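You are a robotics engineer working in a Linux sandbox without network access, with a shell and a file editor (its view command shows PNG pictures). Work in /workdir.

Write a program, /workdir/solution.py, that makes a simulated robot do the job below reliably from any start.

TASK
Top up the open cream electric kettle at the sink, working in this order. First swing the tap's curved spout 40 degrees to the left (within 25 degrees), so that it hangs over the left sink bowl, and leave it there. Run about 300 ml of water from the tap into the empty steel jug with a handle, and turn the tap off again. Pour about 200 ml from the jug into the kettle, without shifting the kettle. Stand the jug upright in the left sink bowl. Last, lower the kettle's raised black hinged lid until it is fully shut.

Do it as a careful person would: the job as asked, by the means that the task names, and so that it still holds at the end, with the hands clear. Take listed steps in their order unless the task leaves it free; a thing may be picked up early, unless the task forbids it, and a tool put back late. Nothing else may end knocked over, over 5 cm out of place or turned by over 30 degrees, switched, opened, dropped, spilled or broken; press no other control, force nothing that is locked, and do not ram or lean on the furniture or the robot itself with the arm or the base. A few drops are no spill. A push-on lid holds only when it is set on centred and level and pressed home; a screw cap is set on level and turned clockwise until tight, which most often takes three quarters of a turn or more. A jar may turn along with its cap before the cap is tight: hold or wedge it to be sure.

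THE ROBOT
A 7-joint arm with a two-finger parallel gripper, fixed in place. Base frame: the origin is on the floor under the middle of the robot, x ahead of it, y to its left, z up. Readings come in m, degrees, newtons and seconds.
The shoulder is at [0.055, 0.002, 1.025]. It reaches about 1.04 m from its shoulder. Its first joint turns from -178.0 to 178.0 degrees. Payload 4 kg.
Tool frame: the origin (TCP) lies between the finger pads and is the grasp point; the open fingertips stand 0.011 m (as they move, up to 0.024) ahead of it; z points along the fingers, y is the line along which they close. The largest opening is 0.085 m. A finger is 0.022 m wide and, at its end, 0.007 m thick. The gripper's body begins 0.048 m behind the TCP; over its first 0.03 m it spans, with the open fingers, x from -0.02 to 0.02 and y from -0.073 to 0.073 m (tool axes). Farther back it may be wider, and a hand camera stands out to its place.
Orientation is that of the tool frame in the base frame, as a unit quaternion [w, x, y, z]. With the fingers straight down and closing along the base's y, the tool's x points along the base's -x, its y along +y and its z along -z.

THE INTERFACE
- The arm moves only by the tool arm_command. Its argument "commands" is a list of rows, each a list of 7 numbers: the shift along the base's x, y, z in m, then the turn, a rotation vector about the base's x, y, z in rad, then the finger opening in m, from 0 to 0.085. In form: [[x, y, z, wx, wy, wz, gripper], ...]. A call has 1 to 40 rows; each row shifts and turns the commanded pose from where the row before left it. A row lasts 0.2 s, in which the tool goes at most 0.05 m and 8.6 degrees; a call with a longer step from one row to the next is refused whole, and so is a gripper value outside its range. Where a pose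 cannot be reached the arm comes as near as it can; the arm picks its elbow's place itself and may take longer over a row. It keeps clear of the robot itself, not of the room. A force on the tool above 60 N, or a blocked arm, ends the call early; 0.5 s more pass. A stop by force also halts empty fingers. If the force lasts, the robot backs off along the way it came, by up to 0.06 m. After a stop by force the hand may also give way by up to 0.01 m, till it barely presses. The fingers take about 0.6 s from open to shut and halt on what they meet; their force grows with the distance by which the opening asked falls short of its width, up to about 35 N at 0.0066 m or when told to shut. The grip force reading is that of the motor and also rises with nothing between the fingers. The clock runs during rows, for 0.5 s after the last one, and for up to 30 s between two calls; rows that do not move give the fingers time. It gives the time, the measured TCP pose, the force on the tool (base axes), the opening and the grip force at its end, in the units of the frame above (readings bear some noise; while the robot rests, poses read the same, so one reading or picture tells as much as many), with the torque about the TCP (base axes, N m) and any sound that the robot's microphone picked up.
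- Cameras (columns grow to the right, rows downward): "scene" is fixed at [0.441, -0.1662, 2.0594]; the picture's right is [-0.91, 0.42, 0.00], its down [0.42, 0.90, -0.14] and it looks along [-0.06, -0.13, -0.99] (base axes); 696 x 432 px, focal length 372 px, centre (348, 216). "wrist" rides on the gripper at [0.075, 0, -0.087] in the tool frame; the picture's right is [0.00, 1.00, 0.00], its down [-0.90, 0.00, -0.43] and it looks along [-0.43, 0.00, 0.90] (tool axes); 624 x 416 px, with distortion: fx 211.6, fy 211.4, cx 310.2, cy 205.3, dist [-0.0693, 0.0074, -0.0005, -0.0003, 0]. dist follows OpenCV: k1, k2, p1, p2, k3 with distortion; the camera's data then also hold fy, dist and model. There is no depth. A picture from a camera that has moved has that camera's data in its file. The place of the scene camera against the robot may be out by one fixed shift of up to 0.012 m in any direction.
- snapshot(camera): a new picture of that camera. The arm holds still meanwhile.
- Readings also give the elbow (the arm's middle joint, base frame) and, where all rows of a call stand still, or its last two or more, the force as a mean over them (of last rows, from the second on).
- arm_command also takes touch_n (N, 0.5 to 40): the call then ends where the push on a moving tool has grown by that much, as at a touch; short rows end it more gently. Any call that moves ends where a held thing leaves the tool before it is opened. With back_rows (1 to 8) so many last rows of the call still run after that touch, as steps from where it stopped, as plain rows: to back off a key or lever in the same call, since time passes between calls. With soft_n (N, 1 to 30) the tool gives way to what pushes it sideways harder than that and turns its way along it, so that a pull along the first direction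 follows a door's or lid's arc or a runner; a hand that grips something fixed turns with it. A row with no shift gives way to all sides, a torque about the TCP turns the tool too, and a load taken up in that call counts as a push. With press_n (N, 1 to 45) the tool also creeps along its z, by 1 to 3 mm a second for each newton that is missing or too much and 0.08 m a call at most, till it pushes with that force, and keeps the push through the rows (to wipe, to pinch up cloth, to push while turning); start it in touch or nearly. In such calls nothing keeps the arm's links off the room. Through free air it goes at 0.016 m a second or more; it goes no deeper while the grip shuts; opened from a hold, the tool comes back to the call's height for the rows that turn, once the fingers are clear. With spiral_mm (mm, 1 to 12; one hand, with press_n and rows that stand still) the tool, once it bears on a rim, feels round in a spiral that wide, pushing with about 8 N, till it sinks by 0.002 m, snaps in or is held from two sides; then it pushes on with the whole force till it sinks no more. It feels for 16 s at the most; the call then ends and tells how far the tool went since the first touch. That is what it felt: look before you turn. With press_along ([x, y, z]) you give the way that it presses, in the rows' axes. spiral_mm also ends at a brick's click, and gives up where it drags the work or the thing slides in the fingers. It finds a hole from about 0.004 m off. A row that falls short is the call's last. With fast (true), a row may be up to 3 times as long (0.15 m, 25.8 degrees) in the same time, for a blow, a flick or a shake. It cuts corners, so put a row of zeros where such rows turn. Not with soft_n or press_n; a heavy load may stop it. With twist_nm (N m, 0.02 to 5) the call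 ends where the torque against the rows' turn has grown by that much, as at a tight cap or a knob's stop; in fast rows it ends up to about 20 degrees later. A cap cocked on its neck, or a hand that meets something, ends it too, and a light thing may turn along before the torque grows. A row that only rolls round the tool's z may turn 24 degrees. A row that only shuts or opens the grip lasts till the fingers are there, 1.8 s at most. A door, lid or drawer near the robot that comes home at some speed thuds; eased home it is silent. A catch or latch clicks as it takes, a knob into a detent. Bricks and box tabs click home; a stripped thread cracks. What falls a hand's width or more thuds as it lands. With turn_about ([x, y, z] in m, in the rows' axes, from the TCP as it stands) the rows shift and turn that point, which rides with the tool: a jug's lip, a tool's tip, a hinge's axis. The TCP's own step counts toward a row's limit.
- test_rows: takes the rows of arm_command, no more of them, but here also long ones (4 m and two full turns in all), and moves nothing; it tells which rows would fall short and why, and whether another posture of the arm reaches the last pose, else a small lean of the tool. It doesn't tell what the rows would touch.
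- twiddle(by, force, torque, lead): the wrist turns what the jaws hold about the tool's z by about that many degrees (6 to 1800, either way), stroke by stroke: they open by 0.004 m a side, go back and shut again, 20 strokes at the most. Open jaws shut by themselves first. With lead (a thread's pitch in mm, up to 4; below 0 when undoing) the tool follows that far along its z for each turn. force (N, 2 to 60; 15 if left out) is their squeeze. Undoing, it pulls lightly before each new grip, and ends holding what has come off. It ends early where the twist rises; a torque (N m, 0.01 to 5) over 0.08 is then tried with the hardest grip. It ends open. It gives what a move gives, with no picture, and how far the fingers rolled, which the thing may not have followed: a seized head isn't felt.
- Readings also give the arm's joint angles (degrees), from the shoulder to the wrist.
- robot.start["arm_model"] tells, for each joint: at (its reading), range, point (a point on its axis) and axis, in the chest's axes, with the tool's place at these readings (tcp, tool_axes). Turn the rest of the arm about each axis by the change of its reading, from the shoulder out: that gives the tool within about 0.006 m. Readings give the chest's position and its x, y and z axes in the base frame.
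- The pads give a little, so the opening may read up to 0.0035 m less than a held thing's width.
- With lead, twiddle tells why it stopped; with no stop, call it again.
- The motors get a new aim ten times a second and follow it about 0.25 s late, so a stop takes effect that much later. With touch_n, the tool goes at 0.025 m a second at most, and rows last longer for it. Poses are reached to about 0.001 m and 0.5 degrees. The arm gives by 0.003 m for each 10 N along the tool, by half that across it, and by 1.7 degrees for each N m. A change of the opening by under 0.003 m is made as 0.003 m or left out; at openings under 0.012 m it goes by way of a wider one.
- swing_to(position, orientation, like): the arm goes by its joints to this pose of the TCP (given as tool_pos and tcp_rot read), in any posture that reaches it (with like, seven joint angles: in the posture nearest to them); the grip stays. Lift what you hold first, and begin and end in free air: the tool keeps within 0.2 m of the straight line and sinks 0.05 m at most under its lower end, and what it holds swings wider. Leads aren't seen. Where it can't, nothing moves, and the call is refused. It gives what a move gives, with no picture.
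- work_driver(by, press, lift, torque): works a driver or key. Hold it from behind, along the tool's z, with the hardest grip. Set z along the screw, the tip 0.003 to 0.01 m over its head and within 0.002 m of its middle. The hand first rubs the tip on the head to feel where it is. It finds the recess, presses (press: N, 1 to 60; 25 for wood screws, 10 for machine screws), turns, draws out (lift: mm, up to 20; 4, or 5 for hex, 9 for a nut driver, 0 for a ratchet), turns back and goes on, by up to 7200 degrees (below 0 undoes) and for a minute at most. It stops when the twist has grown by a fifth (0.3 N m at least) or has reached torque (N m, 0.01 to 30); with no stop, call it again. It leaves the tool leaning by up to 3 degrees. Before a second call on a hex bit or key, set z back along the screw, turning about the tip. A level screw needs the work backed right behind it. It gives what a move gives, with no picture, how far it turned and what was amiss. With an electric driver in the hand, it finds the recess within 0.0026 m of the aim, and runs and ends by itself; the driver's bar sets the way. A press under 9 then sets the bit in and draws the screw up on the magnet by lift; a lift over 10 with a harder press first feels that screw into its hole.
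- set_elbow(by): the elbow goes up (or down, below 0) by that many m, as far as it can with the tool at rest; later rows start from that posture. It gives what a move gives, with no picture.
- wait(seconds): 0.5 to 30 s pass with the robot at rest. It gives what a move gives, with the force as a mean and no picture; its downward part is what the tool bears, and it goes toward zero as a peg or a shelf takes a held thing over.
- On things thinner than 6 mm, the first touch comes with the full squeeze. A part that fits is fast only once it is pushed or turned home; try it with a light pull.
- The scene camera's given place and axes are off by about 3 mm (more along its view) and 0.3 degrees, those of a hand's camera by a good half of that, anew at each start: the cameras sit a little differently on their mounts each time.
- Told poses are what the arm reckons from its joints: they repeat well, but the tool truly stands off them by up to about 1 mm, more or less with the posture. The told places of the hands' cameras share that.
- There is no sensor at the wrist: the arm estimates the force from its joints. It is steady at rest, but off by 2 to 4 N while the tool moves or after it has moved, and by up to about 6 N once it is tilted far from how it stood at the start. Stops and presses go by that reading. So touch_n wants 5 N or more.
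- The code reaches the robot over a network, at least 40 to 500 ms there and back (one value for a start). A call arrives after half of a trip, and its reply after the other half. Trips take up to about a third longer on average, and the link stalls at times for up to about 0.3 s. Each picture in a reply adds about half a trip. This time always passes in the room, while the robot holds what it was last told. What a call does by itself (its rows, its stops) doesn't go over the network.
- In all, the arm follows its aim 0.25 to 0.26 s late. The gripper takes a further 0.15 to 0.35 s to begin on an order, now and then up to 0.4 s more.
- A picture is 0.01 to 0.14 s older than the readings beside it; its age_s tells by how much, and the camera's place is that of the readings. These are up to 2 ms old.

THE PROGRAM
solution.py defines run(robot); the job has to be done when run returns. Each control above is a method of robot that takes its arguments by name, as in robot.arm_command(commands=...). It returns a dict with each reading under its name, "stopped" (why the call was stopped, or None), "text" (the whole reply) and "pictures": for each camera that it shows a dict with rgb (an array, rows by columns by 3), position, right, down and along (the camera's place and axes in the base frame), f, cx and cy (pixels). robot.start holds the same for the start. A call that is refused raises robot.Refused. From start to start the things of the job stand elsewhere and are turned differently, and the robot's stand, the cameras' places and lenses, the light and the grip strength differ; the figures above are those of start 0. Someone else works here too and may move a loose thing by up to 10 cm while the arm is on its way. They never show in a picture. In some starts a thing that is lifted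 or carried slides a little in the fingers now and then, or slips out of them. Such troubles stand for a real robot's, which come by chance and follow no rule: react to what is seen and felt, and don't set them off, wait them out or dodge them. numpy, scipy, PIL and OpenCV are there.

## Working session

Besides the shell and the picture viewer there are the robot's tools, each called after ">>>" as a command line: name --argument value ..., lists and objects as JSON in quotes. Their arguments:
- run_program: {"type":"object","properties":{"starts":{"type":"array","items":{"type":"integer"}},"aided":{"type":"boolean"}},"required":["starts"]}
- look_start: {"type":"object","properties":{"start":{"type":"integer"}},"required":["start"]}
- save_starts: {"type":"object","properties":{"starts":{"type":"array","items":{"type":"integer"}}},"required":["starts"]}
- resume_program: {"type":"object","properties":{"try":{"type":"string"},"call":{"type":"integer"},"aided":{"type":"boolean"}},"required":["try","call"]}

Start 0 reads:
time: 0.0
tool_pos: [0.3728, 0.0096, 1.1285]
tcp_rot: [-0.001, -0.001, 1.0, 0.002]
force: [0.0, 0.0, 0.0]
torque: [0.0, 0.0, 0.0]
finger_gap: 0.0853
gripper_force: 0.1
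joint angles: [-111.9, -29.8, -69.6, 90.1, -28.3, 100.1, -140.2]
elbow: [0.131, 0.2019, 1.3868]
chest position: [-0.0001, 0.0, 1.0247]
chest axes: [[1.0, 0.0, 0.0], [0.0, 1.0, 0.0], [0.0, 0.0, 1.0]]
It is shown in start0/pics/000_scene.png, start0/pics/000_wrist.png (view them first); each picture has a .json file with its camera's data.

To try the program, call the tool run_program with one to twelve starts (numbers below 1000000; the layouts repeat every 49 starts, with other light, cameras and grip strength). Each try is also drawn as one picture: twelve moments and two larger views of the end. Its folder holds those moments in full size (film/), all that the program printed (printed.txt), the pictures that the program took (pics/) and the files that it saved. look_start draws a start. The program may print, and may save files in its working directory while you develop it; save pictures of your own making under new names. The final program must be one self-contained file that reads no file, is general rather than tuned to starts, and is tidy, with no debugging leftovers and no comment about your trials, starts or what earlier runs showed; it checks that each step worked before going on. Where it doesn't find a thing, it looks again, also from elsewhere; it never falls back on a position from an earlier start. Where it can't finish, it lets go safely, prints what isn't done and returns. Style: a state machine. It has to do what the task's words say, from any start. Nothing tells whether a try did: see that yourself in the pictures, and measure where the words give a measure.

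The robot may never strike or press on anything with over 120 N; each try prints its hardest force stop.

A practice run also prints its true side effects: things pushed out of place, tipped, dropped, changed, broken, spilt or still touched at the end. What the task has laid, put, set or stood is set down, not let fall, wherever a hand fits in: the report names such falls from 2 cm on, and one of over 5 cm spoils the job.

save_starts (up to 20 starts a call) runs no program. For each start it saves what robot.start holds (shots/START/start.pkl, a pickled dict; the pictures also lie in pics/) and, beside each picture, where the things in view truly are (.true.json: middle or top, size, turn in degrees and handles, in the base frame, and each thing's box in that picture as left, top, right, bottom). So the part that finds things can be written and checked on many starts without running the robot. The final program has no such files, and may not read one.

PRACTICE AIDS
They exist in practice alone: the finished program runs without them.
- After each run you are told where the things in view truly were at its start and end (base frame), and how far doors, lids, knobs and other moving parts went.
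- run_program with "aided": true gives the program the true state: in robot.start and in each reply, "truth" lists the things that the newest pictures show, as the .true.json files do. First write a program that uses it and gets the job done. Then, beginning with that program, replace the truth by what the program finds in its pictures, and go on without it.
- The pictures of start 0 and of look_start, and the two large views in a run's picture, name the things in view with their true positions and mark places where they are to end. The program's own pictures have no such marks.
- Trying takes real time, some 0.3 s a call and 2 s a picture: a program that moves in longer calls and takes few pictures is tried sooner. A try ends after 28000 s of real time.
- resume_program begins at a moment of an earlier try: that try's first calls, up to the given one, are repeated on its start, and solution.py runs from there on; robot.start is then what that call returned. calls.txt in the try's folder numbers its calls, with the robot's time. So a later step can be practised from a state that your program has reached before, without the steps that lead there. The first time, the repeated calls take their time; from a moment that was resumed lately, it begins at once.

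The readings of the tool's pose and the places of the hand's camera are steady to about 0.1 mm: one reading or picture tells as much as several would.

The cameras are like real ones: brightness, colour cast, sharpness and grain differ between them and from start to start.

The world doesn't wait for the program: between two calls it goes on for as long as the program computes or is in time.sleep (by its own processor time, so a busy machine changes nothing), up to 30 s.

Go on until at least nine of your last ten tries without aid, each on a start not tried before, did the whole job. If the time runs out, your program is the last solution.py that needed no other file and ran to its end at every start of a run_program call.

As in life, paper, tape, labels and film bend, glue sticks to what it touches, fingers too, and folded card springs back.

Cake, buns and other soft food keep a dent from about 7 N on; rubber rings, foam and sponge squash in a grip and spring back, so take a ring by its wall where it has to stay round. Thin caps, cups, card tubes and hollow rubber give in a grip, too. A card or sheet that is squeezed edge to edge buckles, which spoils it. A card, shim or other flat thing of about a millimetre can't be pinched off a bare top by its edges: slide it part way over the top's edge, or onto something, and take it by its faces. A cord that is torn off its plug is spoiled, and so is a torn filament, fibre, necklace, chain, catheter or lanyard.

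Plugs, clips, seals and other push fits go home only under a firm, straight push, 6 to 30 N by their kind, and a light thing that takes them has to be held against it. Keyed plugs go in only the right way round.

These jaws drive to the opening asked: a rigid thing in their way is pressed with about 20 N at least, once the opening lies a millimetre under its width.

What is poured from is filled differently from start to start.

```bash
cd /workdir; ls -laR . | head -50; cat start0/pics/*.json; nproc; free -g; python3 --version
```

```text
.:
total 16
drwxr-xr-x  4 agent agent 4096 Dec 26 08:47 .
drwxr-xr-x 22 root  root  4096 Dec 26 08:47 ..
drwxr-xr-x  2 agent agent 4096 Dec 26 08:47 pics
drwxr-xr-x  3 agent agent 4096 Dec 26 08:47 start0

./pics:
total 8
drwxr-xr-x 2 agent agent 4096 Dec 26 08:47 .
drwxr-xr-x 4 agent agent 4096 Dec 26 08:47 ..

./start0:
total 12
drwxr-xr-x 3 agent agent 4096 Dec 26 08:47 .
drwxr-xr-x 4 agent agent 4096 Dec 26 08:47 ..
drwxr-xr-x 2 agent agent 4096 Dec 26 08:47 pics

./start0/pics:
total 900
drwxr-xr-x 2 agent agent   4096 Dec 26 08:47 .
drwxr-xr-x 3 agent agent   4096 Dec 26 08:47 ..
-rw-r--r-- 1 agent agent    198 Jan  1  1970 000_scene.json
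-rw-r--r-- 1 agent agent 500910 Jan  1  1970 000_scene.png
-rw-r--r-- 1 agent agent    273 Jan  1  1970 000_wrist.json
-rw-r--r-- 1 agent agent 398665 Jan  1  1970 000_wrist.png
{"position": [0.441, -0.1662, 2.0594], "right": [-0.9056, 0.4241, 0.0], "down": [0.4197, 0.8961, -0.1441], "along": [-0.0611, -0.1305, -0.9896], "f": 371.9, "cx": 348.0, "cy": 216.0, "age_s": 0.107}{"position": [0.2986, 0.0086, 1.2159], "right": [-0.002, 1.0, 0.0021], "down": [0.9032, 0.0009, 0.4294], "along": [0.4294, 0.0028, -0.9032], "f": 211.6, "cx": 310.2, "cy": 205.3, "fy": 211.4, "dist": [-0.0693, 0.0074, -0.0005, -0.0003, 0], "model": "radial", "age_s": 0.04}2
               total        used        free      shared  buff/cache   available
Mem:               3           0           3           0           0           3
Swap:              0           0           0
Python 3.13.15
```

View /workdir/start0/pics/000_scene.png

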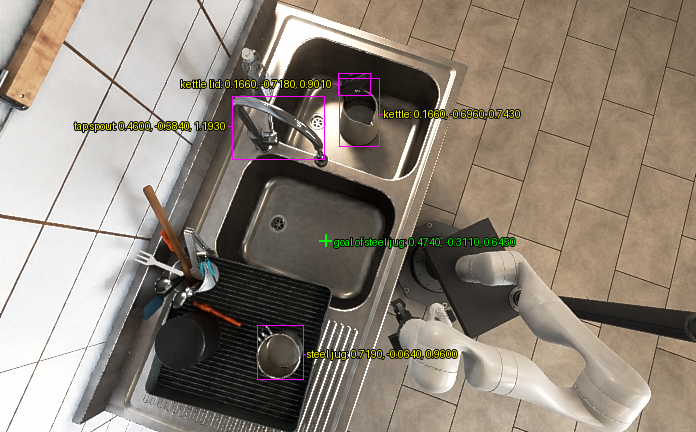

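View /workdir/start0/pics/000_wrist.png

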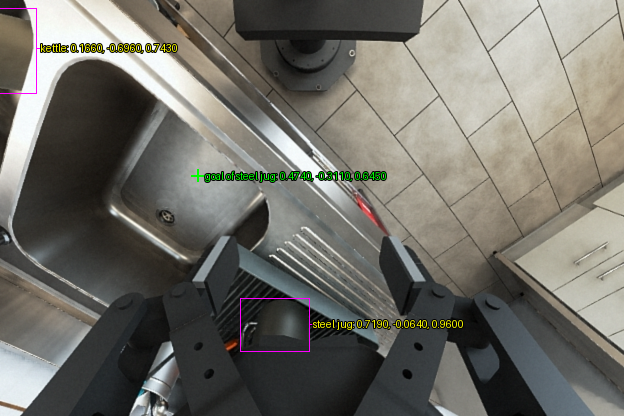

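>>> save_starts --starts '[0,1,2,3,4,5,6,7,8,9,10,11,12,13,14,15,16,17,18,19]'

```text
shots/0: start.pkl, pics/000_scene.true.json, pics/000_wrist.true.json
shots/1: start.pkl, pics/000_scene.true.json, pics/000_wrist.true.json
shots/2: start.pkl, pics/000_scene.true.json, pics/000_wrist.true.json
shots/3: start.pkl, pics/000_scene.true.json, pics/000_wrist.true.json
shots/4: start.pkl, pics/000_scene.true.json, pics/000_wrist.true.json
shots/5: start.pkl, pics/000_scene.true.json, pics/000_wrist.true.json
shots/6: start.pkl, pics/000_scene.true.json, pics/000_wrist.true.json
shots/7: start.pkl, pics/000_scene.true.json, pics/000_wrist.true.json
shots/8: start.pkl, pics/000_scene.true.json, pics/000_wrist.true.json
shots/9: start.pkl, pics/000_scene.true.json, pics/000_wrist.true.json
shots/10: start.pkl, pics/000_scene.true.json, pics/000_wrist.true.json
shots/11: start.pkl, pics/000_scene.true.json, pics/000_wrist.true.json
shots/12: start.pkl, pics/000_scene.true.json, pics/000_wrist.true.json
shots/13: start.pkl, pics/000_scene.true.json, pics/000_wrist.true.json
shots/14: start.pkl, pics/000_scene.true.json, pics/000_wrist.true.json
shots/15: start.pkl, pics/000_scene.true.json, pics/000_wrist.true.json
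shots/16: start.pkl, pics/000_scene.true.json, pics/000_wrist.true.json
shots/17: start.pkl, pics/000_scene.true.json, pics/000_wrist.true.json
shots/18: start.pkl, pics/000_scene.true.json, pics/000_wrist.true.json
shots/19: start.pkl, pics/000_scene.true.json, pics/000_wrist.true.json
```

>>> look_start --start 1

```text
time: 0.0
tool_pos: [0.3734, 0.0061, 1.1291]
tcp_rot: [-0.001, 0.0, 1.0, 0.0]
force: [0.0, 0.0, 0.0]
torque: [0.0, 0.0, 0.0]
finger_gap: 0.085
gripper_force: 0.1
joint angles: [-112.3, -29.6, -69.8, 89.9, -28.0, 99.9, -140.0]
elbow: [0.1319, 0.2011, 1.388]
chest position: [0.0001, 0.0001, 1.0247]
chest axes: [[1.0, 0.0, 0.0], [0.0, 1.0, 0.0], [0.0, 0.0, 1.0]]
pictures: runs/002_start1/pics/000_scene.png, runs/002_start1/pics/000_wrist.png
```

```bash
cd /workdir; cat shots/0/pics/000_scene.true.json; echo; cat shots/0/pics/000_wrist.true.json; echo; python3 -c "
import pickle
d=pickle.load(open('shots/0/start.pkl','rb'))
for k,v in d.items():
    if k=='pictures':
        for c,p in v.items():
            print(c,{a:(b.shape if hasattr(b,'shape') and b.ndim>1 else b) for a,b in p.items()})
    else: print(k,v)
"; pip list 2>/dev/null; ls shots/0 shots/0/pics
```

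```text
{"time_s": 0.0, "things": [{"name": "tap spout", "centre": [0.46, -0.584, 1.193], "handles": [[0.378, -0.484, 1.185]], "moves": "turns", "axis": [0.0, 0.0, 1.0], "pivot": [0.52, -0.657, 0.893], "now": 0.0, "shut_open": [0.0, 75.0], "box": [232, 96, 324, 159]}, {"name": "steel jug", "centre": [0.719, -0.064, 0.96], "size": [0.151, 0.114, 0.1], "yaw": 112.0, "tilt": 0, "foot_top_z": [0.91, 1.01], "box": [257, 325, 303, 379]}, {"name": "kettle", "centre": [0.166, -0.696, 0.743], "size": [0.219, 0.156, 0.196], "yaw": -89.0, "tilt": 0, "foot_top_z": [0.645, 0.841], "handles": [[0.167, -0.79, 0.758]], "box": [339, 78, 379, 146]}, {"name": "left sink bowl", "top": [0.474, -0.311, 0.645], "size": [0.31, 0.32], "yaw": -135.0}, {"name": "kettle lid", "centre": [0.166, -0.718, 0.901], "handles": [[0.166, -0.739, 0.921]], "moves": "turns", "axis": [1.0, 0.01, 0.0], "pivot": [0.166, -0.726, 0.844], "now": 81.8, "shut_open": [0.0, 82.0], "box": [338, 73, 370, 95]}]}
{"time_s": 0.0, "things": [{"name": "tap spout", "centre": [0.46, -0.584, 1.193], "handles": [[0.378, -0.484, 1.185]], "moves": "turns", "axis": [0.0, 0.0, 1.0], "pivot": [0.52, -0.657, 0.893], "now": 0.0, "shut_open": [0.0, 75.0]}, {"name": "steel jug", "centre": [0.719, -0.064, 0.96], "size": [0.151, 0.114, 0.1], "yaw": 112.0, "tilt": 0, "foot_top_z": [0.91, 1.01], "box": [240, 298, 309, 351]}, {"name": "kettle", "centre": [0.166, -0.696, 0.743], "size": [0.219, 0.156, 0.196], "yaw": -89.0, "tilt": 0, "foot_top_z": [0.645, 0.841], "handles": [[0.167, -0.79, 0.758]], "box": [-16, 8, 36, 93]}, {"name": "left sink bowl", "top": [0.474, -0.311, 0.645], "size": [0.31, 0.32], "yaw": -135.0}, {"name": "kettle lid", "centre": [0.166, -0.718, 0.901], "handles": [[0.166, -0.739, 0.921]], "moves": "turns", "axis": [1.0, 0.01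, 0.0], "pivot": [0.166, -0.726, 0.844], "now": 81.8, "shut_open": [0.0, 82.0]}]}
stopped None
text time: 0.0
tool_pos: [0.3728, 0.0096, 1.1285]
tcp_rot: [-0.001, -0.001, 1.0, 0.002]
force: [0.0, 0.0, 0.0]
torque: [0.0, 0.0, 0.0]
finger_gap: 0.0853
gripper_force: 0.1
joint angles: [-111.9, -29.8, -69.6, 90.1, -28.3, 100.1, -140.2]
elbow: [0.131, 0.2019, 1.3868]
chest position: [-0.0001, 0.0, 1.0247]
chest axes: [[1.0, 0.0, 0.0], [0.0, 1.0, 0.0], [0.0, 0.0, 1.0]]
time 0.0
tool_pos [0.3728, 0.0096, 1.1285]
tcp_rot [-0.001, -0.001, 1.0, 0.002]
force [0.0, 0.0, 0.0]
torque [0.0, 0.0, 0.0]
finger_gap 0.0853
gripper_force 0.1
joint angles [-111.9, -29.8, -69.6, 90.1, -28.3, 100.1, -140.2]
elbow [0.131, 0.2019, 1.3868]
chest position [-0.0001, 0.0, 1.0247]
chest axes [[1.0, 0.0, 0.0], [0.0, 1.0, 0.0], [0.0, 0.0, 1.0]]
scene {'position': array([ 0.441 , -0.1662,  2.0594]), 'right': array([-0.9056,  0.4241,  0.    ]), 'down': array([ 0.4197,  0.8961, -0.1441]), 'along': array([-0.0611, -0.1305, -0.9896]), 'f': 371.9, 'cx': 348.0, 'cy': 216.0, 'age_s': 0.107, 'rgb': (432, 696, 3)}
wrist {'position': array([0.2986, 0.0086, 1.2159]), 'right': array([-0.002 ,  1.    ,  0.0021]), 'down': array([9.032e-01, 9.000e-04, 4.294e-01]), 'along': array([ 0.4294,  0.0028, -0.9032]), 'f': 211.6, 'cx': 310.2, 'cy': 205.3, 'fy': 211.4, 'dist': array([-0.0693,  0.0074, -0.0005, -0.0003,  0.    ]), 'model': 'radial', 'age_s': 0.04, 'rgb': (416, 624, 3)}
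arm_model {'at': [-111.88, -29.8, -69.62, 90.07, -28.31, 100.07, -140.18], 'range': [[-175.0, 175.0], [-126.0, 126.0], [-175.0, 175.0], [2.0, 145.0], [-175.0, 175.0], [-117.0, 117.0], [-175.0, 175.0]], 'point': [[0.06, 0.0, -0.1284], [0.055, 0.002, 0.0], [0.0881, 0.1014, 0.1826], [0.131, 0.2024, 0.3621], [0.2928, 0.075, 0.395], [0.3731, 0.0084, 0.4132], [0.373, 0.009, 0.2458]], 'axis': [[0.0, 0.0, 1.0], [0.928, -0.3726, 0.0], [-0.1852, -0.4612, -0.8677], [0.6263, 0.6251, -0.4659], [-0.7571, 0.6303, -0.172], [0.6396, 0.7687, 0.0014], [0.0014, -0.0029, 1.0]], 'slides': [False, False, False, False, False, False, False], 'tcp': [0.3728, 0.0095, 0.1037], 'tool_axes': [[-1.0, -0.001, 0.0014], [-0.001, 1.0, 0.0029], [-0.0014, 0.0029, -1.0]]}
shots/0:
pics
start.pkl

shots/0/pics:
000_scene.json
000_scene.png
000_scene.true.json
000_wrist.json
000_wrist.png
000_wrist.true.json
```

>>> save_starts --starts '[20,21,22,23,24,25,26,27,28,29,30,31,32,33,34,35,36,37,38,39]'

```text
shots/20: start.pkl, pics/000_scene.true.json, pics/000_wrist.true.json
shots/21: start.pkl, pics/000_scene.true.json, pics/000_wrist.true.json
shots/22: start.pkl, pics/000_scene.true.json, pics/000_wrist.true.json
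shots/23: start.pkl, pics/000_scene.true.json, pics/000_wrist.true.json
shots/24: start.pkl, pics/000_scene.true.json, pics/000_wrist.true.json
shots/25: start.pkl, pics/000_scene.true.json, pics/000_wrist.true.json
shots/26: start.pkl, pics/000_scene.true.json, pics/000_wrist.true.json
shots/27: start.pkl, pics/000_scene.true.json, pics/000_wrist.true.json
shots/28: start.pkl, pics/000_scene.true.json, pics/000_wrist.true.json
shots/29: start.pkl, pics/000_scene.true.json, pics/000_wrist.true.json
shots/30: start.pkl, pics/000_scene.true.json, pics/000_wrist.true.json
shots/31: start.pkl, pics/000_scene.true.json, pics/000_wrist.true.json
shots/32: start.pkl, pics/000_scene.true.json, pics/000_wrist.true.json
shots/33: start.pkl, pics/000_scene.true.json, pics/000_wrist.true.json
shots/34: start.pkl, pics/000_scene.true.json, pics/000_wrist.true.json
shots/35: start.pkl, pics/000_scene.true.json, pics/000_wrist.true.json
shots/36: start.pkl, pics/000_scene.true.json, pics/000_wrist.true.json
shots/37: start.pkl, pics/000_scene.true.json, pics/000_wrist.true.json
shots/38: start.pkl, pics/000_scene.true.json, pics/000_wrist.true.json
shots/39: start.pkl, pics/000_scene.true.json, pics/000_wrist.true.json
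```

View /workdir/runs/002_start1/pics/000_scene.png

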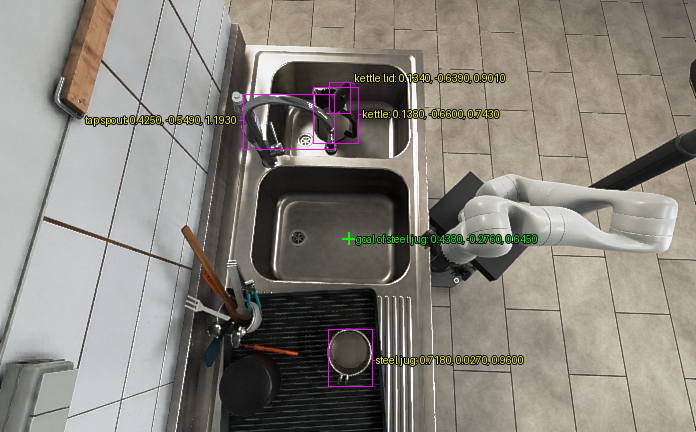

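>>> save_starts --starts '[40,41,42,43,44,45,46,47,48,49,50,51,52,53,54,55,56,57,58,59]'

```text
shots/40: start.pkl, pics/000_scene.true.json, pics/000_wrist.true.json
shots/41: start.pkl, pics/000_scene.true.json, pics/000_wrist.true.json
shots/42: start.pkl, pics/000_scene.true.json, pics/000_wrist.true.json
shots/43: start.pkl, pics/000_scene.true.json, pics/000_wrist.true.json
shots/44: start.pkl, pics/000_scene.true.json, pics/000_wrist.true.json
shots/45: start.pkl, pics/000_scene.true.json, pics/000_wrist.true.json
shots/46: start.pkl, pics/000_scene.true.json, pics/000_wrist.true.json
shots/47: start.pkl, pics/000_scene.true.json, pics/000_wrist.true.json
shots/48: start.pkl, pics/000_scene.true.json, pics/000_wrist.true.json
shots/49: start.pkl, pics/000_scene.true.json, pics/000_wrist.true.json
shots/50: start.pkl, pics/000_scene.true.json, pics/000_wrist.true.json
shots/51: start.pkl, pics/000_scene.true.json, pics/000_wrist.true.json
shots/52: start.pkl, pics/000_scene.true.json, pics/000_wrist.true.json
shots/53: start.pkl, pics/000_scene.true.json, pics/000_wrist.true.json
shots/54: start.pkl, pics/000_scene.true.json, pics/000_wrist.true.json
shots/55: start.pkl, pics/000_scene.true.json, pics/000_wrist.true.json
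shots/56: start.pkl, pics/000_scene.true.json, pics/000_wrist.true.json
shots/57: start.pkl, pics/000_scene.true.json, pics/000_wrist.true.json
shots/58: start.pkl, pics/000_scene.true.json, pics/000_wrist.true.json
shots/59: start.pkl, pics/000_scene.true.json, pics/000_wrist.true.json
```

```bash
cd /workdir; cat > tab.py <<'E'
import json,pickle,glob,numpy as np
for s in range(60):
    try: t=json.load(open(f'shots/{s}/pics/000_scene.true.json'))['things']
    except: continue
    d={x['name']:x for x in t}
    p=pickle.load(open(f'shots/{s}/start.pkl','rb'))
    c=p['pictures']['scene']
    sp=d.get('tap spout');j=d.get('steel jug');k=d.get('kettle');b=d.get('left sink bowl');l=d.get('kettle lid')
    h=np.array(sp['handles'][0])-sp['pivot']
    print(s,'piv',sp['pivot'],'ang %.0f r %.3f'%(np.degrees(np.arctan2(h[1],h[0])),np.hypot(*h[:2])),sp['now'],'bowl',b['top'],b['yaw'],'jug',j and (j['centre'],j['yaw'],j['size']),'ket',k and (k['centre'],k['yaw']),l and l['now'],'cam',c['position'].round(2),c['f'],c['rgb'].shape[:2], [n for n in d if n not in('tap spout','steel jug','kettle','left sink bowl','kettle lid')])
E
python3 tab.py
```

```text
0 piv [0.52, -0.657, 0.893] ang 129 r 0.224 0.0 bowl [0.474, -0.311, 0.645] -135.0 jug ([0.719, -0.064, 0.96], 112.0, [0.151, 0.114, 0.1]) ket ([0.166, -0.696, 0.743], -89.0) 81.8 cam [ 0.44 -0.17  2.06] 371.9 (432, 696) []
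1 piv [0.484, -0.622, 0.893] ang 129 r 0.223 0.0 bowl [0.438, -0.276, 0.645] -135.0 jug ([0.718, 0.027, 0.96], -146.0, [0.151, 0.114, 0.1]) ket ([0.138, -0.66, 0.743], 99.0) 81.8 cam [ 0.66 -0.03  2.02] 354.1 (432, 696) []
2 piv [0.52, -0.657, 0.893] ang 129 r 0.224 0.0 bowl [0.474, -0.311, 0.645] -135.0 jug ([0.735, -0.05, 0.96], -63.0, [0.151, 0.114, 0.1]) ket ([0.236, -0.759, 0.743], -154.0) 81.8 cam [ 0.66 -0.17  2.06] 427.8 (432, 696) []
3 piv [0.52, -0.657, 0.893] ang 129 r 0.224 0.0 bowl [0.474, -0.311, 0.645] -135.0 jug ([0.829, 0.073, 0.96], -52.0, [0.151, 0.114, 0.1]) ket ([0.153, -0.561, 0.743], 30.0) 81.8 cam [0.48 0.03 2.04] 334.8 (432, 696) []
4 piv [0.52, -0.657, 0.893] ang 129 r 0.224 0.0 bowl [0.474, -0.311, 0.645] -135.0 jug ([0.691, -0.12, 0.96], 91.0, [0.151, 0.114, 0.1]) ket ([0.108, -0.566, 0.743], 143.0) 81.8 cam [ 0.77 -0.39  1.9 ] 471.8 (432, 696) []
5 piv [0.484, -0.622, 0.893] ang 129 r 0.223 0.0 bowl [0.438, -0.276, 0.645] -135.0 jug ([0.612, -0.078, 0.96], 118.0, [0.151, 0.114, 0.1]) ket ([0.2, -0.634, 0.743], -16.0) 81.8 cam [ 0.28 -0.62  1.97] 411.1 (432, 696) []
6 piv [0.555, -0.622, 0.893] ang 129 r 0.223 0.0 bowl [0.509, -0.276, 0.645] -135.0 jug ([0.723, -0.072, 0.96], -55.0, [0.151, 0.114, 0.1]) ket ([0.12, -0.598, 0.743], 146.0) 81.8 cam [ 0.44 -0.24  2.01] 326.5 (432, 696) []
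7 piv [0.555, -0.692, 0.893] ang 129 r 0.222 0.0 bowl [0.509, -0.346, 0.645] -135.0 jug ([0.744, -0.065, 0.96], -60.0, [0.151, 0.114, 0.1]) ket ([0.253, -0.662, 0.743], -63.0) 81.8 cam [ 0.05 -0.4   1.96] 448.7 (432, 696) []
8 piv [0.52, -0.586, 0.893] ang 130 r 0.223 0.0 bowl [0.474, -0.24, 0.645] -135.0 jug ([0.761, 0.064, 0.96], -32.0, [0.151, 0.114, 0.1]) ket ([0.26, -0.6, 0.743], 50.0) 81.8 cam [ 0.48 -0.16  2.04] 339.5 (432, 696) ['drain tray', 'teal tongs arm']
9 piv [0.449, -0.657, 0.893] ang 129 r 0.223 0.0 bowl [0.403, -0.311, 0.645] -135.0 jug ([0.741, -0.032, 0.96], 152.0, [0.151, 0.114, 0.1]) ket ([0.119, -0.606, 0.743], 86.0) 81.8 cam [ 0.57 -0.2   2.04] 301.7 (432, 696) ['drain tray']
10 piv [0.555, -0.622, 0.893] ang 129 r 0.223 0.0 bowl [0.509, -0.276, 0.645] -135.0 jug ([0.818, 0.031, 0.96], 25.0, [0.151, 0.114, 0.1]) ket ([0.264, -0.716, 0.743], -122.0) 81.8 cam [0.67 0.07 2.06] 366.6 (432, 696) []
11 piv [0.52, -0.728, 0.893] ang 129 r 0.224 0.0 bowl [0.474, -0.382, 0.645] -135.0 jug ([0.839, -0.127, 0.96], -145.0, [0.151, 0.114, 0.1]) ket ([0.132, -0.718, 0.743], 15.0) 81.8 cam [ 0.58 -0.19  2.07] 383.8 (432, 696) []
12 piv [0.484, -0.622, 0.893] ang 129 r 0.223 0.0 bowl [0.438, -0.276, 0.645] -135.0 jug ([0.683, 0.0, 0.96], 61.0, [0.151, 0.114, 0.1]) ket ([0.137, -0.518, 0.743], -128.0) 81.8 cam [ 0.36 -0.07  1.98] 376.0 (432, 696) []
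13 piv [0.52, -0.657, 0.893] ang 129 r 0.224 0.0 bowl [0.474, -0.311, 0.645] -135.0 jug ([0.803, 0.085, 0.96], -139.0, [0.151, 0.114, 0.1]) ket ([0.178, -0.658, 0.743], 59.0) 81.8 cam [ 0.06 -0.43  2.03] 416.4 (432, 696) []
14 piv [0.555, -0.692, 0.893] ang 129 r 0.222 0.0 bowl [0.509, -0.346, 0.645] -135.0 jug ([0.816, -0.041, 0.96], 95.0, [0.151, 0.114, 0.1]) ket ([0.182, -0.659, 0.743], 110.0) 81.8 cam [ 0.16 -0.45  2.04] 408.1 (432, 696) []
15 piv [0.52, -0.657, 0.893] ang 129 r 0.224 0.0 bowl [0.474, -0.311, 0.645] -135.0 jug ([0.865, 0.063, 0.96], -16.0, [0.151, 0.114, 0.1]) ket ([0.228, -0.593, 0.743], -68.0) 81.8 cam [ 0.57 -0.15  2.1 ] 384.4 (432, 696) []
16 piv [0.484, -0.622, 0.893] ang 129 r 0.223 0.0 bowl [0.438, -0.276, 0.645] -135.0 jug ([0.815, 0.092, 0.96], 84.0, [0.151, 0.114, 0.1]) ket ([0.095, -0.531, 0.743], 87.0) 81.8 cam [ 0.47 -0.17  2.1 ] 439.2 (432, 696) []
17 piv [0.484, -0.692, 0.893] ang 129 r 0.222 0.0 bowl [0.438, -0.346, 0.645] -135.0 jug ([0.773, -0.012, 0.96], -103.0, [0.151, 0.114, 0.1]) ket ([0.057, -0.649, 0.743], 120.0) 81.8 cam [ 0.05 -0.41  2.02] 419.4 (432, 696) ['drain tray', 'teal tongs arm', 'teal tongs']
18 piv [0.52, -0.657, 0.893] ang 129 r 0.224 0.0 bowl [0.474, -0.311, 0.645] -135.0 jug ([0.874, 0.018, 0.96], 32.0, [0.151, 0.114, 0.1]) ket ([0.257, -0.654, 0.743], 132.0) 81.8 cam [0.59 0.07 2.05] 357.0 (432, 696) []
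19 piv [0.52, -0.657, 0.893] ang 129 r 0.224 0.0 bowl [0.474, -0.311, 0.645] -135.0 jug ([0.66, -0.086, 0.96], 162.0, [0.151, 0.114, 0.1]) ket ([0.118, -0.603, 0.743], -49.0) 81.8 cam [ 0.21 -0.63  1.93] 397.4 (432, 696) []
20 piv [0.449, -0.657, 0.893] ang 129 r 0.223 0.0 bowl [0.403, -0.311, 0.645] -135.0 jug ([0.678, -0.059, 0.96], 155.0, [0.151, 0.114, 0.1]) ket ([0.155, -0.674, 0.743], 116.0) 81.8 cam [ 0.16 -0.56  2.  ] 400.6 (432, 696) ['drain tray']
21 piv [0.555, -0.692, 0.893] ang 129 r 0.222 0.0 bowl [0.509, -0.346, 0.645] -135.0 jug ([0.697, -0.148, 0.96], 171.0, [0.151, 0.114, 0.1]) ket ([0.235, -0.571, 0.743], 156.0) 82.0 cam [ 0.37 -0.08  1.92] 449.3 (432, 696) []
22 piv [0.449, -0.657, 0.893] ang 129 r 0.223 0.0 bowl [0.403, -0.311, 0.645] -135.0 jug ([0.739, 0.009, 0.96], -132.0, [0.151, 0.114, 0.1]) ket ([0.215, -0.698, 0.743], 61.0) 81.8 cam [ 0.04 -0.39  2.03] 551.9 (432, 696) []
23 piv [0.484, -0.692, 0.893] ang 129 r 0.222 0.0 bowl [0.438, -0.346, 0.645] -135.0 jug ([0.812, -0.027, 0.96], 121.0, [0.151, 0.114, 0.1]) ket ([0.246, -0.717, 0.743], 41.0) 81.8 cam [ 0.77 -0.35  2.04] 438.2 (432, 696) []
24 piv [0.555, -0.692, 0.893] ang 129 r 0.222 0.0 bowl [0.509, -0.346, 0.645] -135.0 jug ([0.642, -0.189, 0.96], 131.0, [0.151, 0.114, 0.1]) ket ([0.15, -0.64, 0.743], 107.0) 81.8 cam [ 0.62 -0.23  2.3 ] 562.9 (432, 696) []
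25 piv [0.484, -0.692, 0.893] ang 129 r 0.222 0.0 bowl [0.438, -0.346, 0.645] -135.0 jug ([0.64, -0.127, 0.96], 21.0, [0.151, 0.114, 0.1]) ket ([0.123, -0.588, 0.743], -121.0) 81.8 cam [ 0.44 -0.22  1.97] 300.1 (432, 696) []
26 piv [0.52, -0.657, 0.893] ang 129 r 0.224 0.0 bowl [0.474, -0.311, 0.645] -135.0 jug ([0.741, 0.025, 0.96], -120.0, [0.151, 0.114, 0.1]) ket ([0.239, -0.63, 0.743], -132.0) 81.8 cam [ 0.5  -0.09  2.03] 311.4 (432, 696) []
27 piv [0.555, -0.692, 0.893] ang 129 r 0.222 0.0 bowl [0.509, -0.346, 0.645] -135.0 jug ([0.744, -0.158, 0.96], -158.0, [0.151, 0.114, 0.1]) ket ([0.268, -0.767, 0.743], 1.0) 81.8 cam [ 0.72 -0.2   2.03] 429.5 (432, 696) []
28 piv [0.59, -0.657, 0.893] ang 129 r 0.223 0.0 bowl [0.544, -0.311, 0.645] -135.0 jug ([0.751, -0.094, 0.96], 106.0, [0.151, 0.114, 0.1]) ket ([0.2, -0.584, 0.743], -22.0) 81.8 cam [ 0.81 -0.25  1.93] 422.8 (432, 696) []
29 piv [0.484, -0.622, 0.893] ang 129 r 0.223 0.0 bowl [0.438, -0.276, 0.645] -135.0 jug ([0.737, 0.034, 0.96], -148.0, [0.151, 0.114, 0.1]) ket ([0.25, -0.685, 0.743], -118.0) 81.8 cam [ 0.45 -0.13  2.09] 358.3 (432, 696) []
30 piv [0.449, -0.657, 0.893] ang 129 r 0.223 0.0 bowl [0.403, -0.311, 0.645] -135.0 jug ([0.683, -0.052, 0.96], -93.0, [0.151, 0.114, 0.1]) ket ([0.147, -0.746, 0.743], -156.0) 81.8 cam [ 0.52 -0.13  2.06] 359.9 (432, 696) ['drain tray']
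31 piv [0.484, -0.622, 0.893] ang 129 r 0.223 0.0 bowl [0.438, -0.276, 0.645] -135.0 jug ([0.621, -0.083, 0.96], -137.0, [0.151, 0.114, 0.1]) ket ([0.112, -0.553, 0.743], -98.0) 81.8 cam [ 0.61 -0.15  1.93] 412.8 (432, 696) []
32 piv [0.52, -0.728, 0.893] ang 129 r 0.224 0.0 bowl [0.474, -0.382, 0.645] -135.0 jug ([0.8, -0.097, 0.96], 134.0, [0.151, 0.114, 0.1]) ket ([0.11, -0.694, 0.743], 77.0) 81.8 cam [ 0.44 -0.22  2.06] 383.8 (432, 696) []
33 piv [0.484, -0.692, 0.893] ang 129 r 0.222 0.0 bowl [0.438, -0.346, 0.645] -135.0 jug ([0.711, -0.06, 0.96], 50.0, [0.151, 0.114, 0.1]) ket ([0.132, -0.598, 0.743], -161.0) 81.8 cam [ 0.53 -0.31  2.02] 377.0 (432, 696) []
34 piv [0.782, -0.147, 0.893] ang 174 r 0.223 0.0 bowl [0.505, 0.065, 0.645] -90.0 jug ([0.521, 0.406, 0.96], -88.0, [0.151, 0.114, 0.1]) ket ([0.412, -0.385, 0.743], 56.0) 81.8 cam [0.68 0.18 1.98] 429.8 (432, 696) ['spray head', 'teal tongs arm', 'teal tongs', 'steel tongs', 'tongs arm', 'nylon ladle', 'wooden spatula', 'melon baller', 'tap lever', 'serving spoon', 'utensil pot']
35 piv [0.555, -0.622, 0.893] ang 129 r 0.223 0.0 bowl [0.509, -0.276, 0.645] -135.0 jug ([0.856, 0.087, 0.96], 14.0, [0.151, 0.114, 0.1]) ket ([0.149, -0.628, 0.743], 68.0) 81.9 cam [ 0.83 -0.3   2.08] 521.8 (432, 696) []
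36 piv [0.782, -0.097, 0.893] ang 174 r 0.223 0.0 bowl [0.505, 0.115, 0.645] -90.0 jug ([0.593, 0.367, 0.96], 2.0, [0.151, 0.114, 0.1]) ket ([0.624, -0.364, 0.743], 118.0) 81.8 cam [0.7  0.04 2.01] 593.5 (432, 696) ['spray head', 'tap lever', 'bottle cap', 'washing-up liquid bottle']
37 piv [0.555, -0.692, 0.893] ang 129 r 0.222 0.0 bowl [0.509, -0.346, 0.645] -135.0 jug ([0.728, -0.127, 0.96], 100.0, [0.151, 0.114, 0.1]) ket ([0.123, -0.689, 0.743], -124.0) 81.8 cam [ 0.43 -0.3   2.04] 464.7 (432, 696) []
38 piv [0.555, -0.622, 0.893] ang 129 r 0.223 0.0 bowl [0.509, -0.276, 0.645] -135.0 jug ([0.821, 0.038, 0.96], 164.0, [0.151, 0.114, 0.1]) ket ([0.088, -0.573, 0.743], 81.0) 82.0 cam [ 0.53 -0.19  2.09] 334.8 (432, 696) []
39 piv [0.555, -0.622, 0.893] ang 129 r 0.223 0.0 bowl [0.509, -0.276, 0.645] -135.0 jug ([0.809, 0.015, 0.96], -179.0, [0.151, 0.114, 0.1]) ket ([0.172, -0.564, 0.743], 73.0) 81.8 cam [ 0.19 -0.46  2.02] 344.2 (432, 696) []
40 piv [0.449, -0.657, 0.893] ang 129 r 0.223 0.0 bowl [0.403, -0.311, 0.645] -135.0 jug ([0.836, 0.035, 0.96], 166.0, [0.151, 0.114, 0.1]) ket ([0.149, -0.591, 0.743], -28.0) 81.8 cam [ 0.59 -0.31  2.08] 527.6 (432, 696) []
41 piv [0.484, -0.622, 0.893] ang 129 r 0.223 0.0 bowl [0.438, -0.276, 0.645] -135.0 jug ([0.689, -0.07, 0.96], -140.0, [0.151, 0.114, 0.1]) ket ([0.142, -0.541, 0.743], -93.0) 81.8 cam [ 0.41 -0.08  1.98] 385.1 (432, 696) []
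42 piv [0.52, -0.657, 0.893] ang 129 r 0.224 0.0 bowl [0.474, -0.311, 0.645] -135.0 jug ([0.77, -0.024, 0.96], 32.0, [0.151, 0.114, 0.1]) ket ([0.099, -0.565, 0.743], -4.0) 82.0 cam [ 0.59 -0.24  2.04] 278.6 (432, 696) []
43 piv [0.484, -0.692, 0.893] ang 129 r 0.222 0.0 bowl [0.438, -0.346, 0.645] -135.0 jug ([0.771, -0.055, 0.96], 38.0, [0.151, 0.114, 0.1]) ket ([0.171, -0.638, 0.743], 175.0) 81.8 cam [ 0.6  -0.34  2.05] 371.7 (432, 696) []
44 piv [0.555, -0.692, 0.893] ang 129 r 0.222 0.0 bowl [0.509, -0.346, 0.645] -135.0 jug ([0.79, -0.083, 0.96], 62.0, [0.151, 0.114, 0.1]) ket ([0.223, -0.737, 0.743], -11.0) 81.8 cam [ 0.79 -0.14  2.02] 336.9 (432, 696) []
45 piv [0.59, -0.657, 0.893] ang 129 r 0.223 0.0 bowl [0.544, -0.311, 0.645] -135.0 jug ([0.768, -0.119, 0.96], 5.0, [0.151, 0.114, 0.1]) ket ([0.32, -0.703, 0.743], -131.0) 81.8 cam [ 0.63 -0.25  2.04] 334.3 (432, 696) []
46 piv [0.52, -0.657, 0.893] ang 129 r 0.224 0.0 bowl [0.474, -0.311, 0.645] -135.0 jug ([0.738, -0.06, 0.96], 77.0, [0.151, 0.114, 0.1]) ket ([0.297, -0.666, 0.743], -125.0) 81.8 cam [ 0.5  -0.25  2.05] 322.7 (432, 696) []
47 piv [0.59, -0.657, 0.893] ang 129 r 0.223 0.0 bowl [0.544, -0.311, 0.645] -135.0 jug ([0.816, -0.066, 0.96], -48.0, [0.151, 0.114, 0.1]) ket ([0.238, -0.649, 0.743], 120.0) 81.8 cam [ 0.56 -0.09  2.02] 392.7 (432, 696) []
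48 piv [0.555, -0.622, 0.893] ang 129 r 0.223 0.0 bowl [0.509, -0.276, 0.645] -135.0 jug ([0.835, 0.042, 0.96], 93.0, [0.151, 0.114, 0.1]) ket ([0.198, -0.584, 0.743], 158.0) 81.8 cam [ 0.59 -0.24  2.07] 523.6 (432, 696) []
49 piv [0.52, -0.657, 0.893] ang 129 r 0.224 0.0 bowl [0.474, -0.311, 0.645] -135.0 jug ([0.719, -0.064, 0.96], 112.0, [0.151, 0.114, 0.1]) ket ([0.166, -0.696, 0.743], -89.0) 81.8 cam [ 0.69 -0.34  2.03] 515.3 (432, 696) []
50 piv [0.484, -0.622, 0.893] ang 129 r 0.223 0.0 bowl [0.438, -0.276, 0.645] -135.0 jug ([0.718, 0.027, 0.96], -146.0, [0.151, 0.114, 0.1]) ket ([0.138, -0.66, 0.743], 99.0) 81.8 cam [ 0.58 -0.16  2.07] 319.9 (432, 696) []
51 piv [0.52, -0.657, 0.893] ang 129 r 0.224 0.0 bowl [0.474, -0.311, 0.645] -135.0 jug ([0.735, -0.05, 0.96], -63.0, [0.151, 0.114, 0.1]) ket ([0.236, -0.759, 0.743], -154.0) 81.8 cam [ 0.55 -0.07  2.06] 377.3 (432, 696) []
52 piv [0.52, -0.657, 0.893] ang 129 r 0.224 0.0 bowl [0.474, -0.311, 0.645] -135.0 jug ([0.829, 0.073, 0.96], -52.0, [0.151, 0.114, 0.1]) ket ([0.153, -0.561, 0.743], 30.0) 81.8 cam [ 0.65 -0.17  2.06] 307.0 (432, 696) []
53 piv [0.52, -0.657, 0.893] ang 129 r 0.224 0.0 bowl [0.474, -0.311, 0.645] -135.0 jug ([0.691, -0.12, 0.96], 91.0, [0.151, 0.114, 0.1]) ket ([0.108, -0.566, 0.743], 143.0) 81.8 cam [ 0.41 -0.27  1.98] 460.1 (432, 696) []
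54 piv [0.484, -0.622, 0.893] ang 129 r 0.223 0.0 bowl [0.438, -0.276, 0.645] -135.0 jug ([0.612, -0.078, 0.96], 118.0, [0.151, 0.114, 0.1]) ket ([0.2, -0.634, 0.743], -16.0) 81.8 cam [ 0.44 -0.2   1.99] 348.4 (432, 696) []
55 piv [0.555, -0.622, 0.893] ang 129 r 0.223 0.0 bowl [0.509, -0.276, 0.645] -135.0 jug ([0.723, -0.072, 0.96], -55.0, [0.151, 0.114, 0.1]) ket ([0.12, -0.598, 0.743], 146.0) 81.8 cam [ 0.21 -0.5   1.98] 409.3 (432, 696) []
56 piv [0.555, -0.692, 0.893] ang 129 r 0.222 0.0 bowl [0.509, -0.346, 0.645] -135.0 jug ([0.744, -0.065, 0.96], -60.0, [0.151, 0.114, 0.1]) ket ([0.253, -0.662, 0.743], -63.0) 81.8 cam [ 0.51 -0.01  1.98] 373.6 (432, 696) []
57 piv [0.52, -0.586, 0.893] ang 130 r 0.223 0.0 bowl [0.474, -0.24, 0.645] -135.0 jug ([0.761, 0.064, 0.96], -32.0, [0.151, 0.114, 0.1]) ket ([0.26, -0.6, 0.743], 50.0) 81.8 cam [0.37 0.03 2.  ] 456.6 (432, 696) ['drain tray', 'teal tongs arm']
58 piv [0.449, -0.657, 0.893] ang 129 r 0.223 0.0 bowl [0.403, -0.311, 0.645] -135.0 jug ([0.741, -0.032, 0.96], 152.0, [0.151, 0.114, 0.1]) ket ([0.119, -0.606, 0.743], 86.0) 81.8 cam [ 0.71 -0.34  2.01] 450.8 (432, 696) ['drain tray']
59 piv [0.555, -0.622, 0.893] ang 129 r 0.223 0.0 bowl [0.509, -0.276, 0.645] -135.0 jug ([0.818, 0.031, 0.96], 25.0, [0.151, 0.114, 0.1]) ket ([0.264, -0.716, 0.743], -122.0) 81.8 cam [ 0.84 -0.32  2.07] 497.6 (432, 696) []
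```

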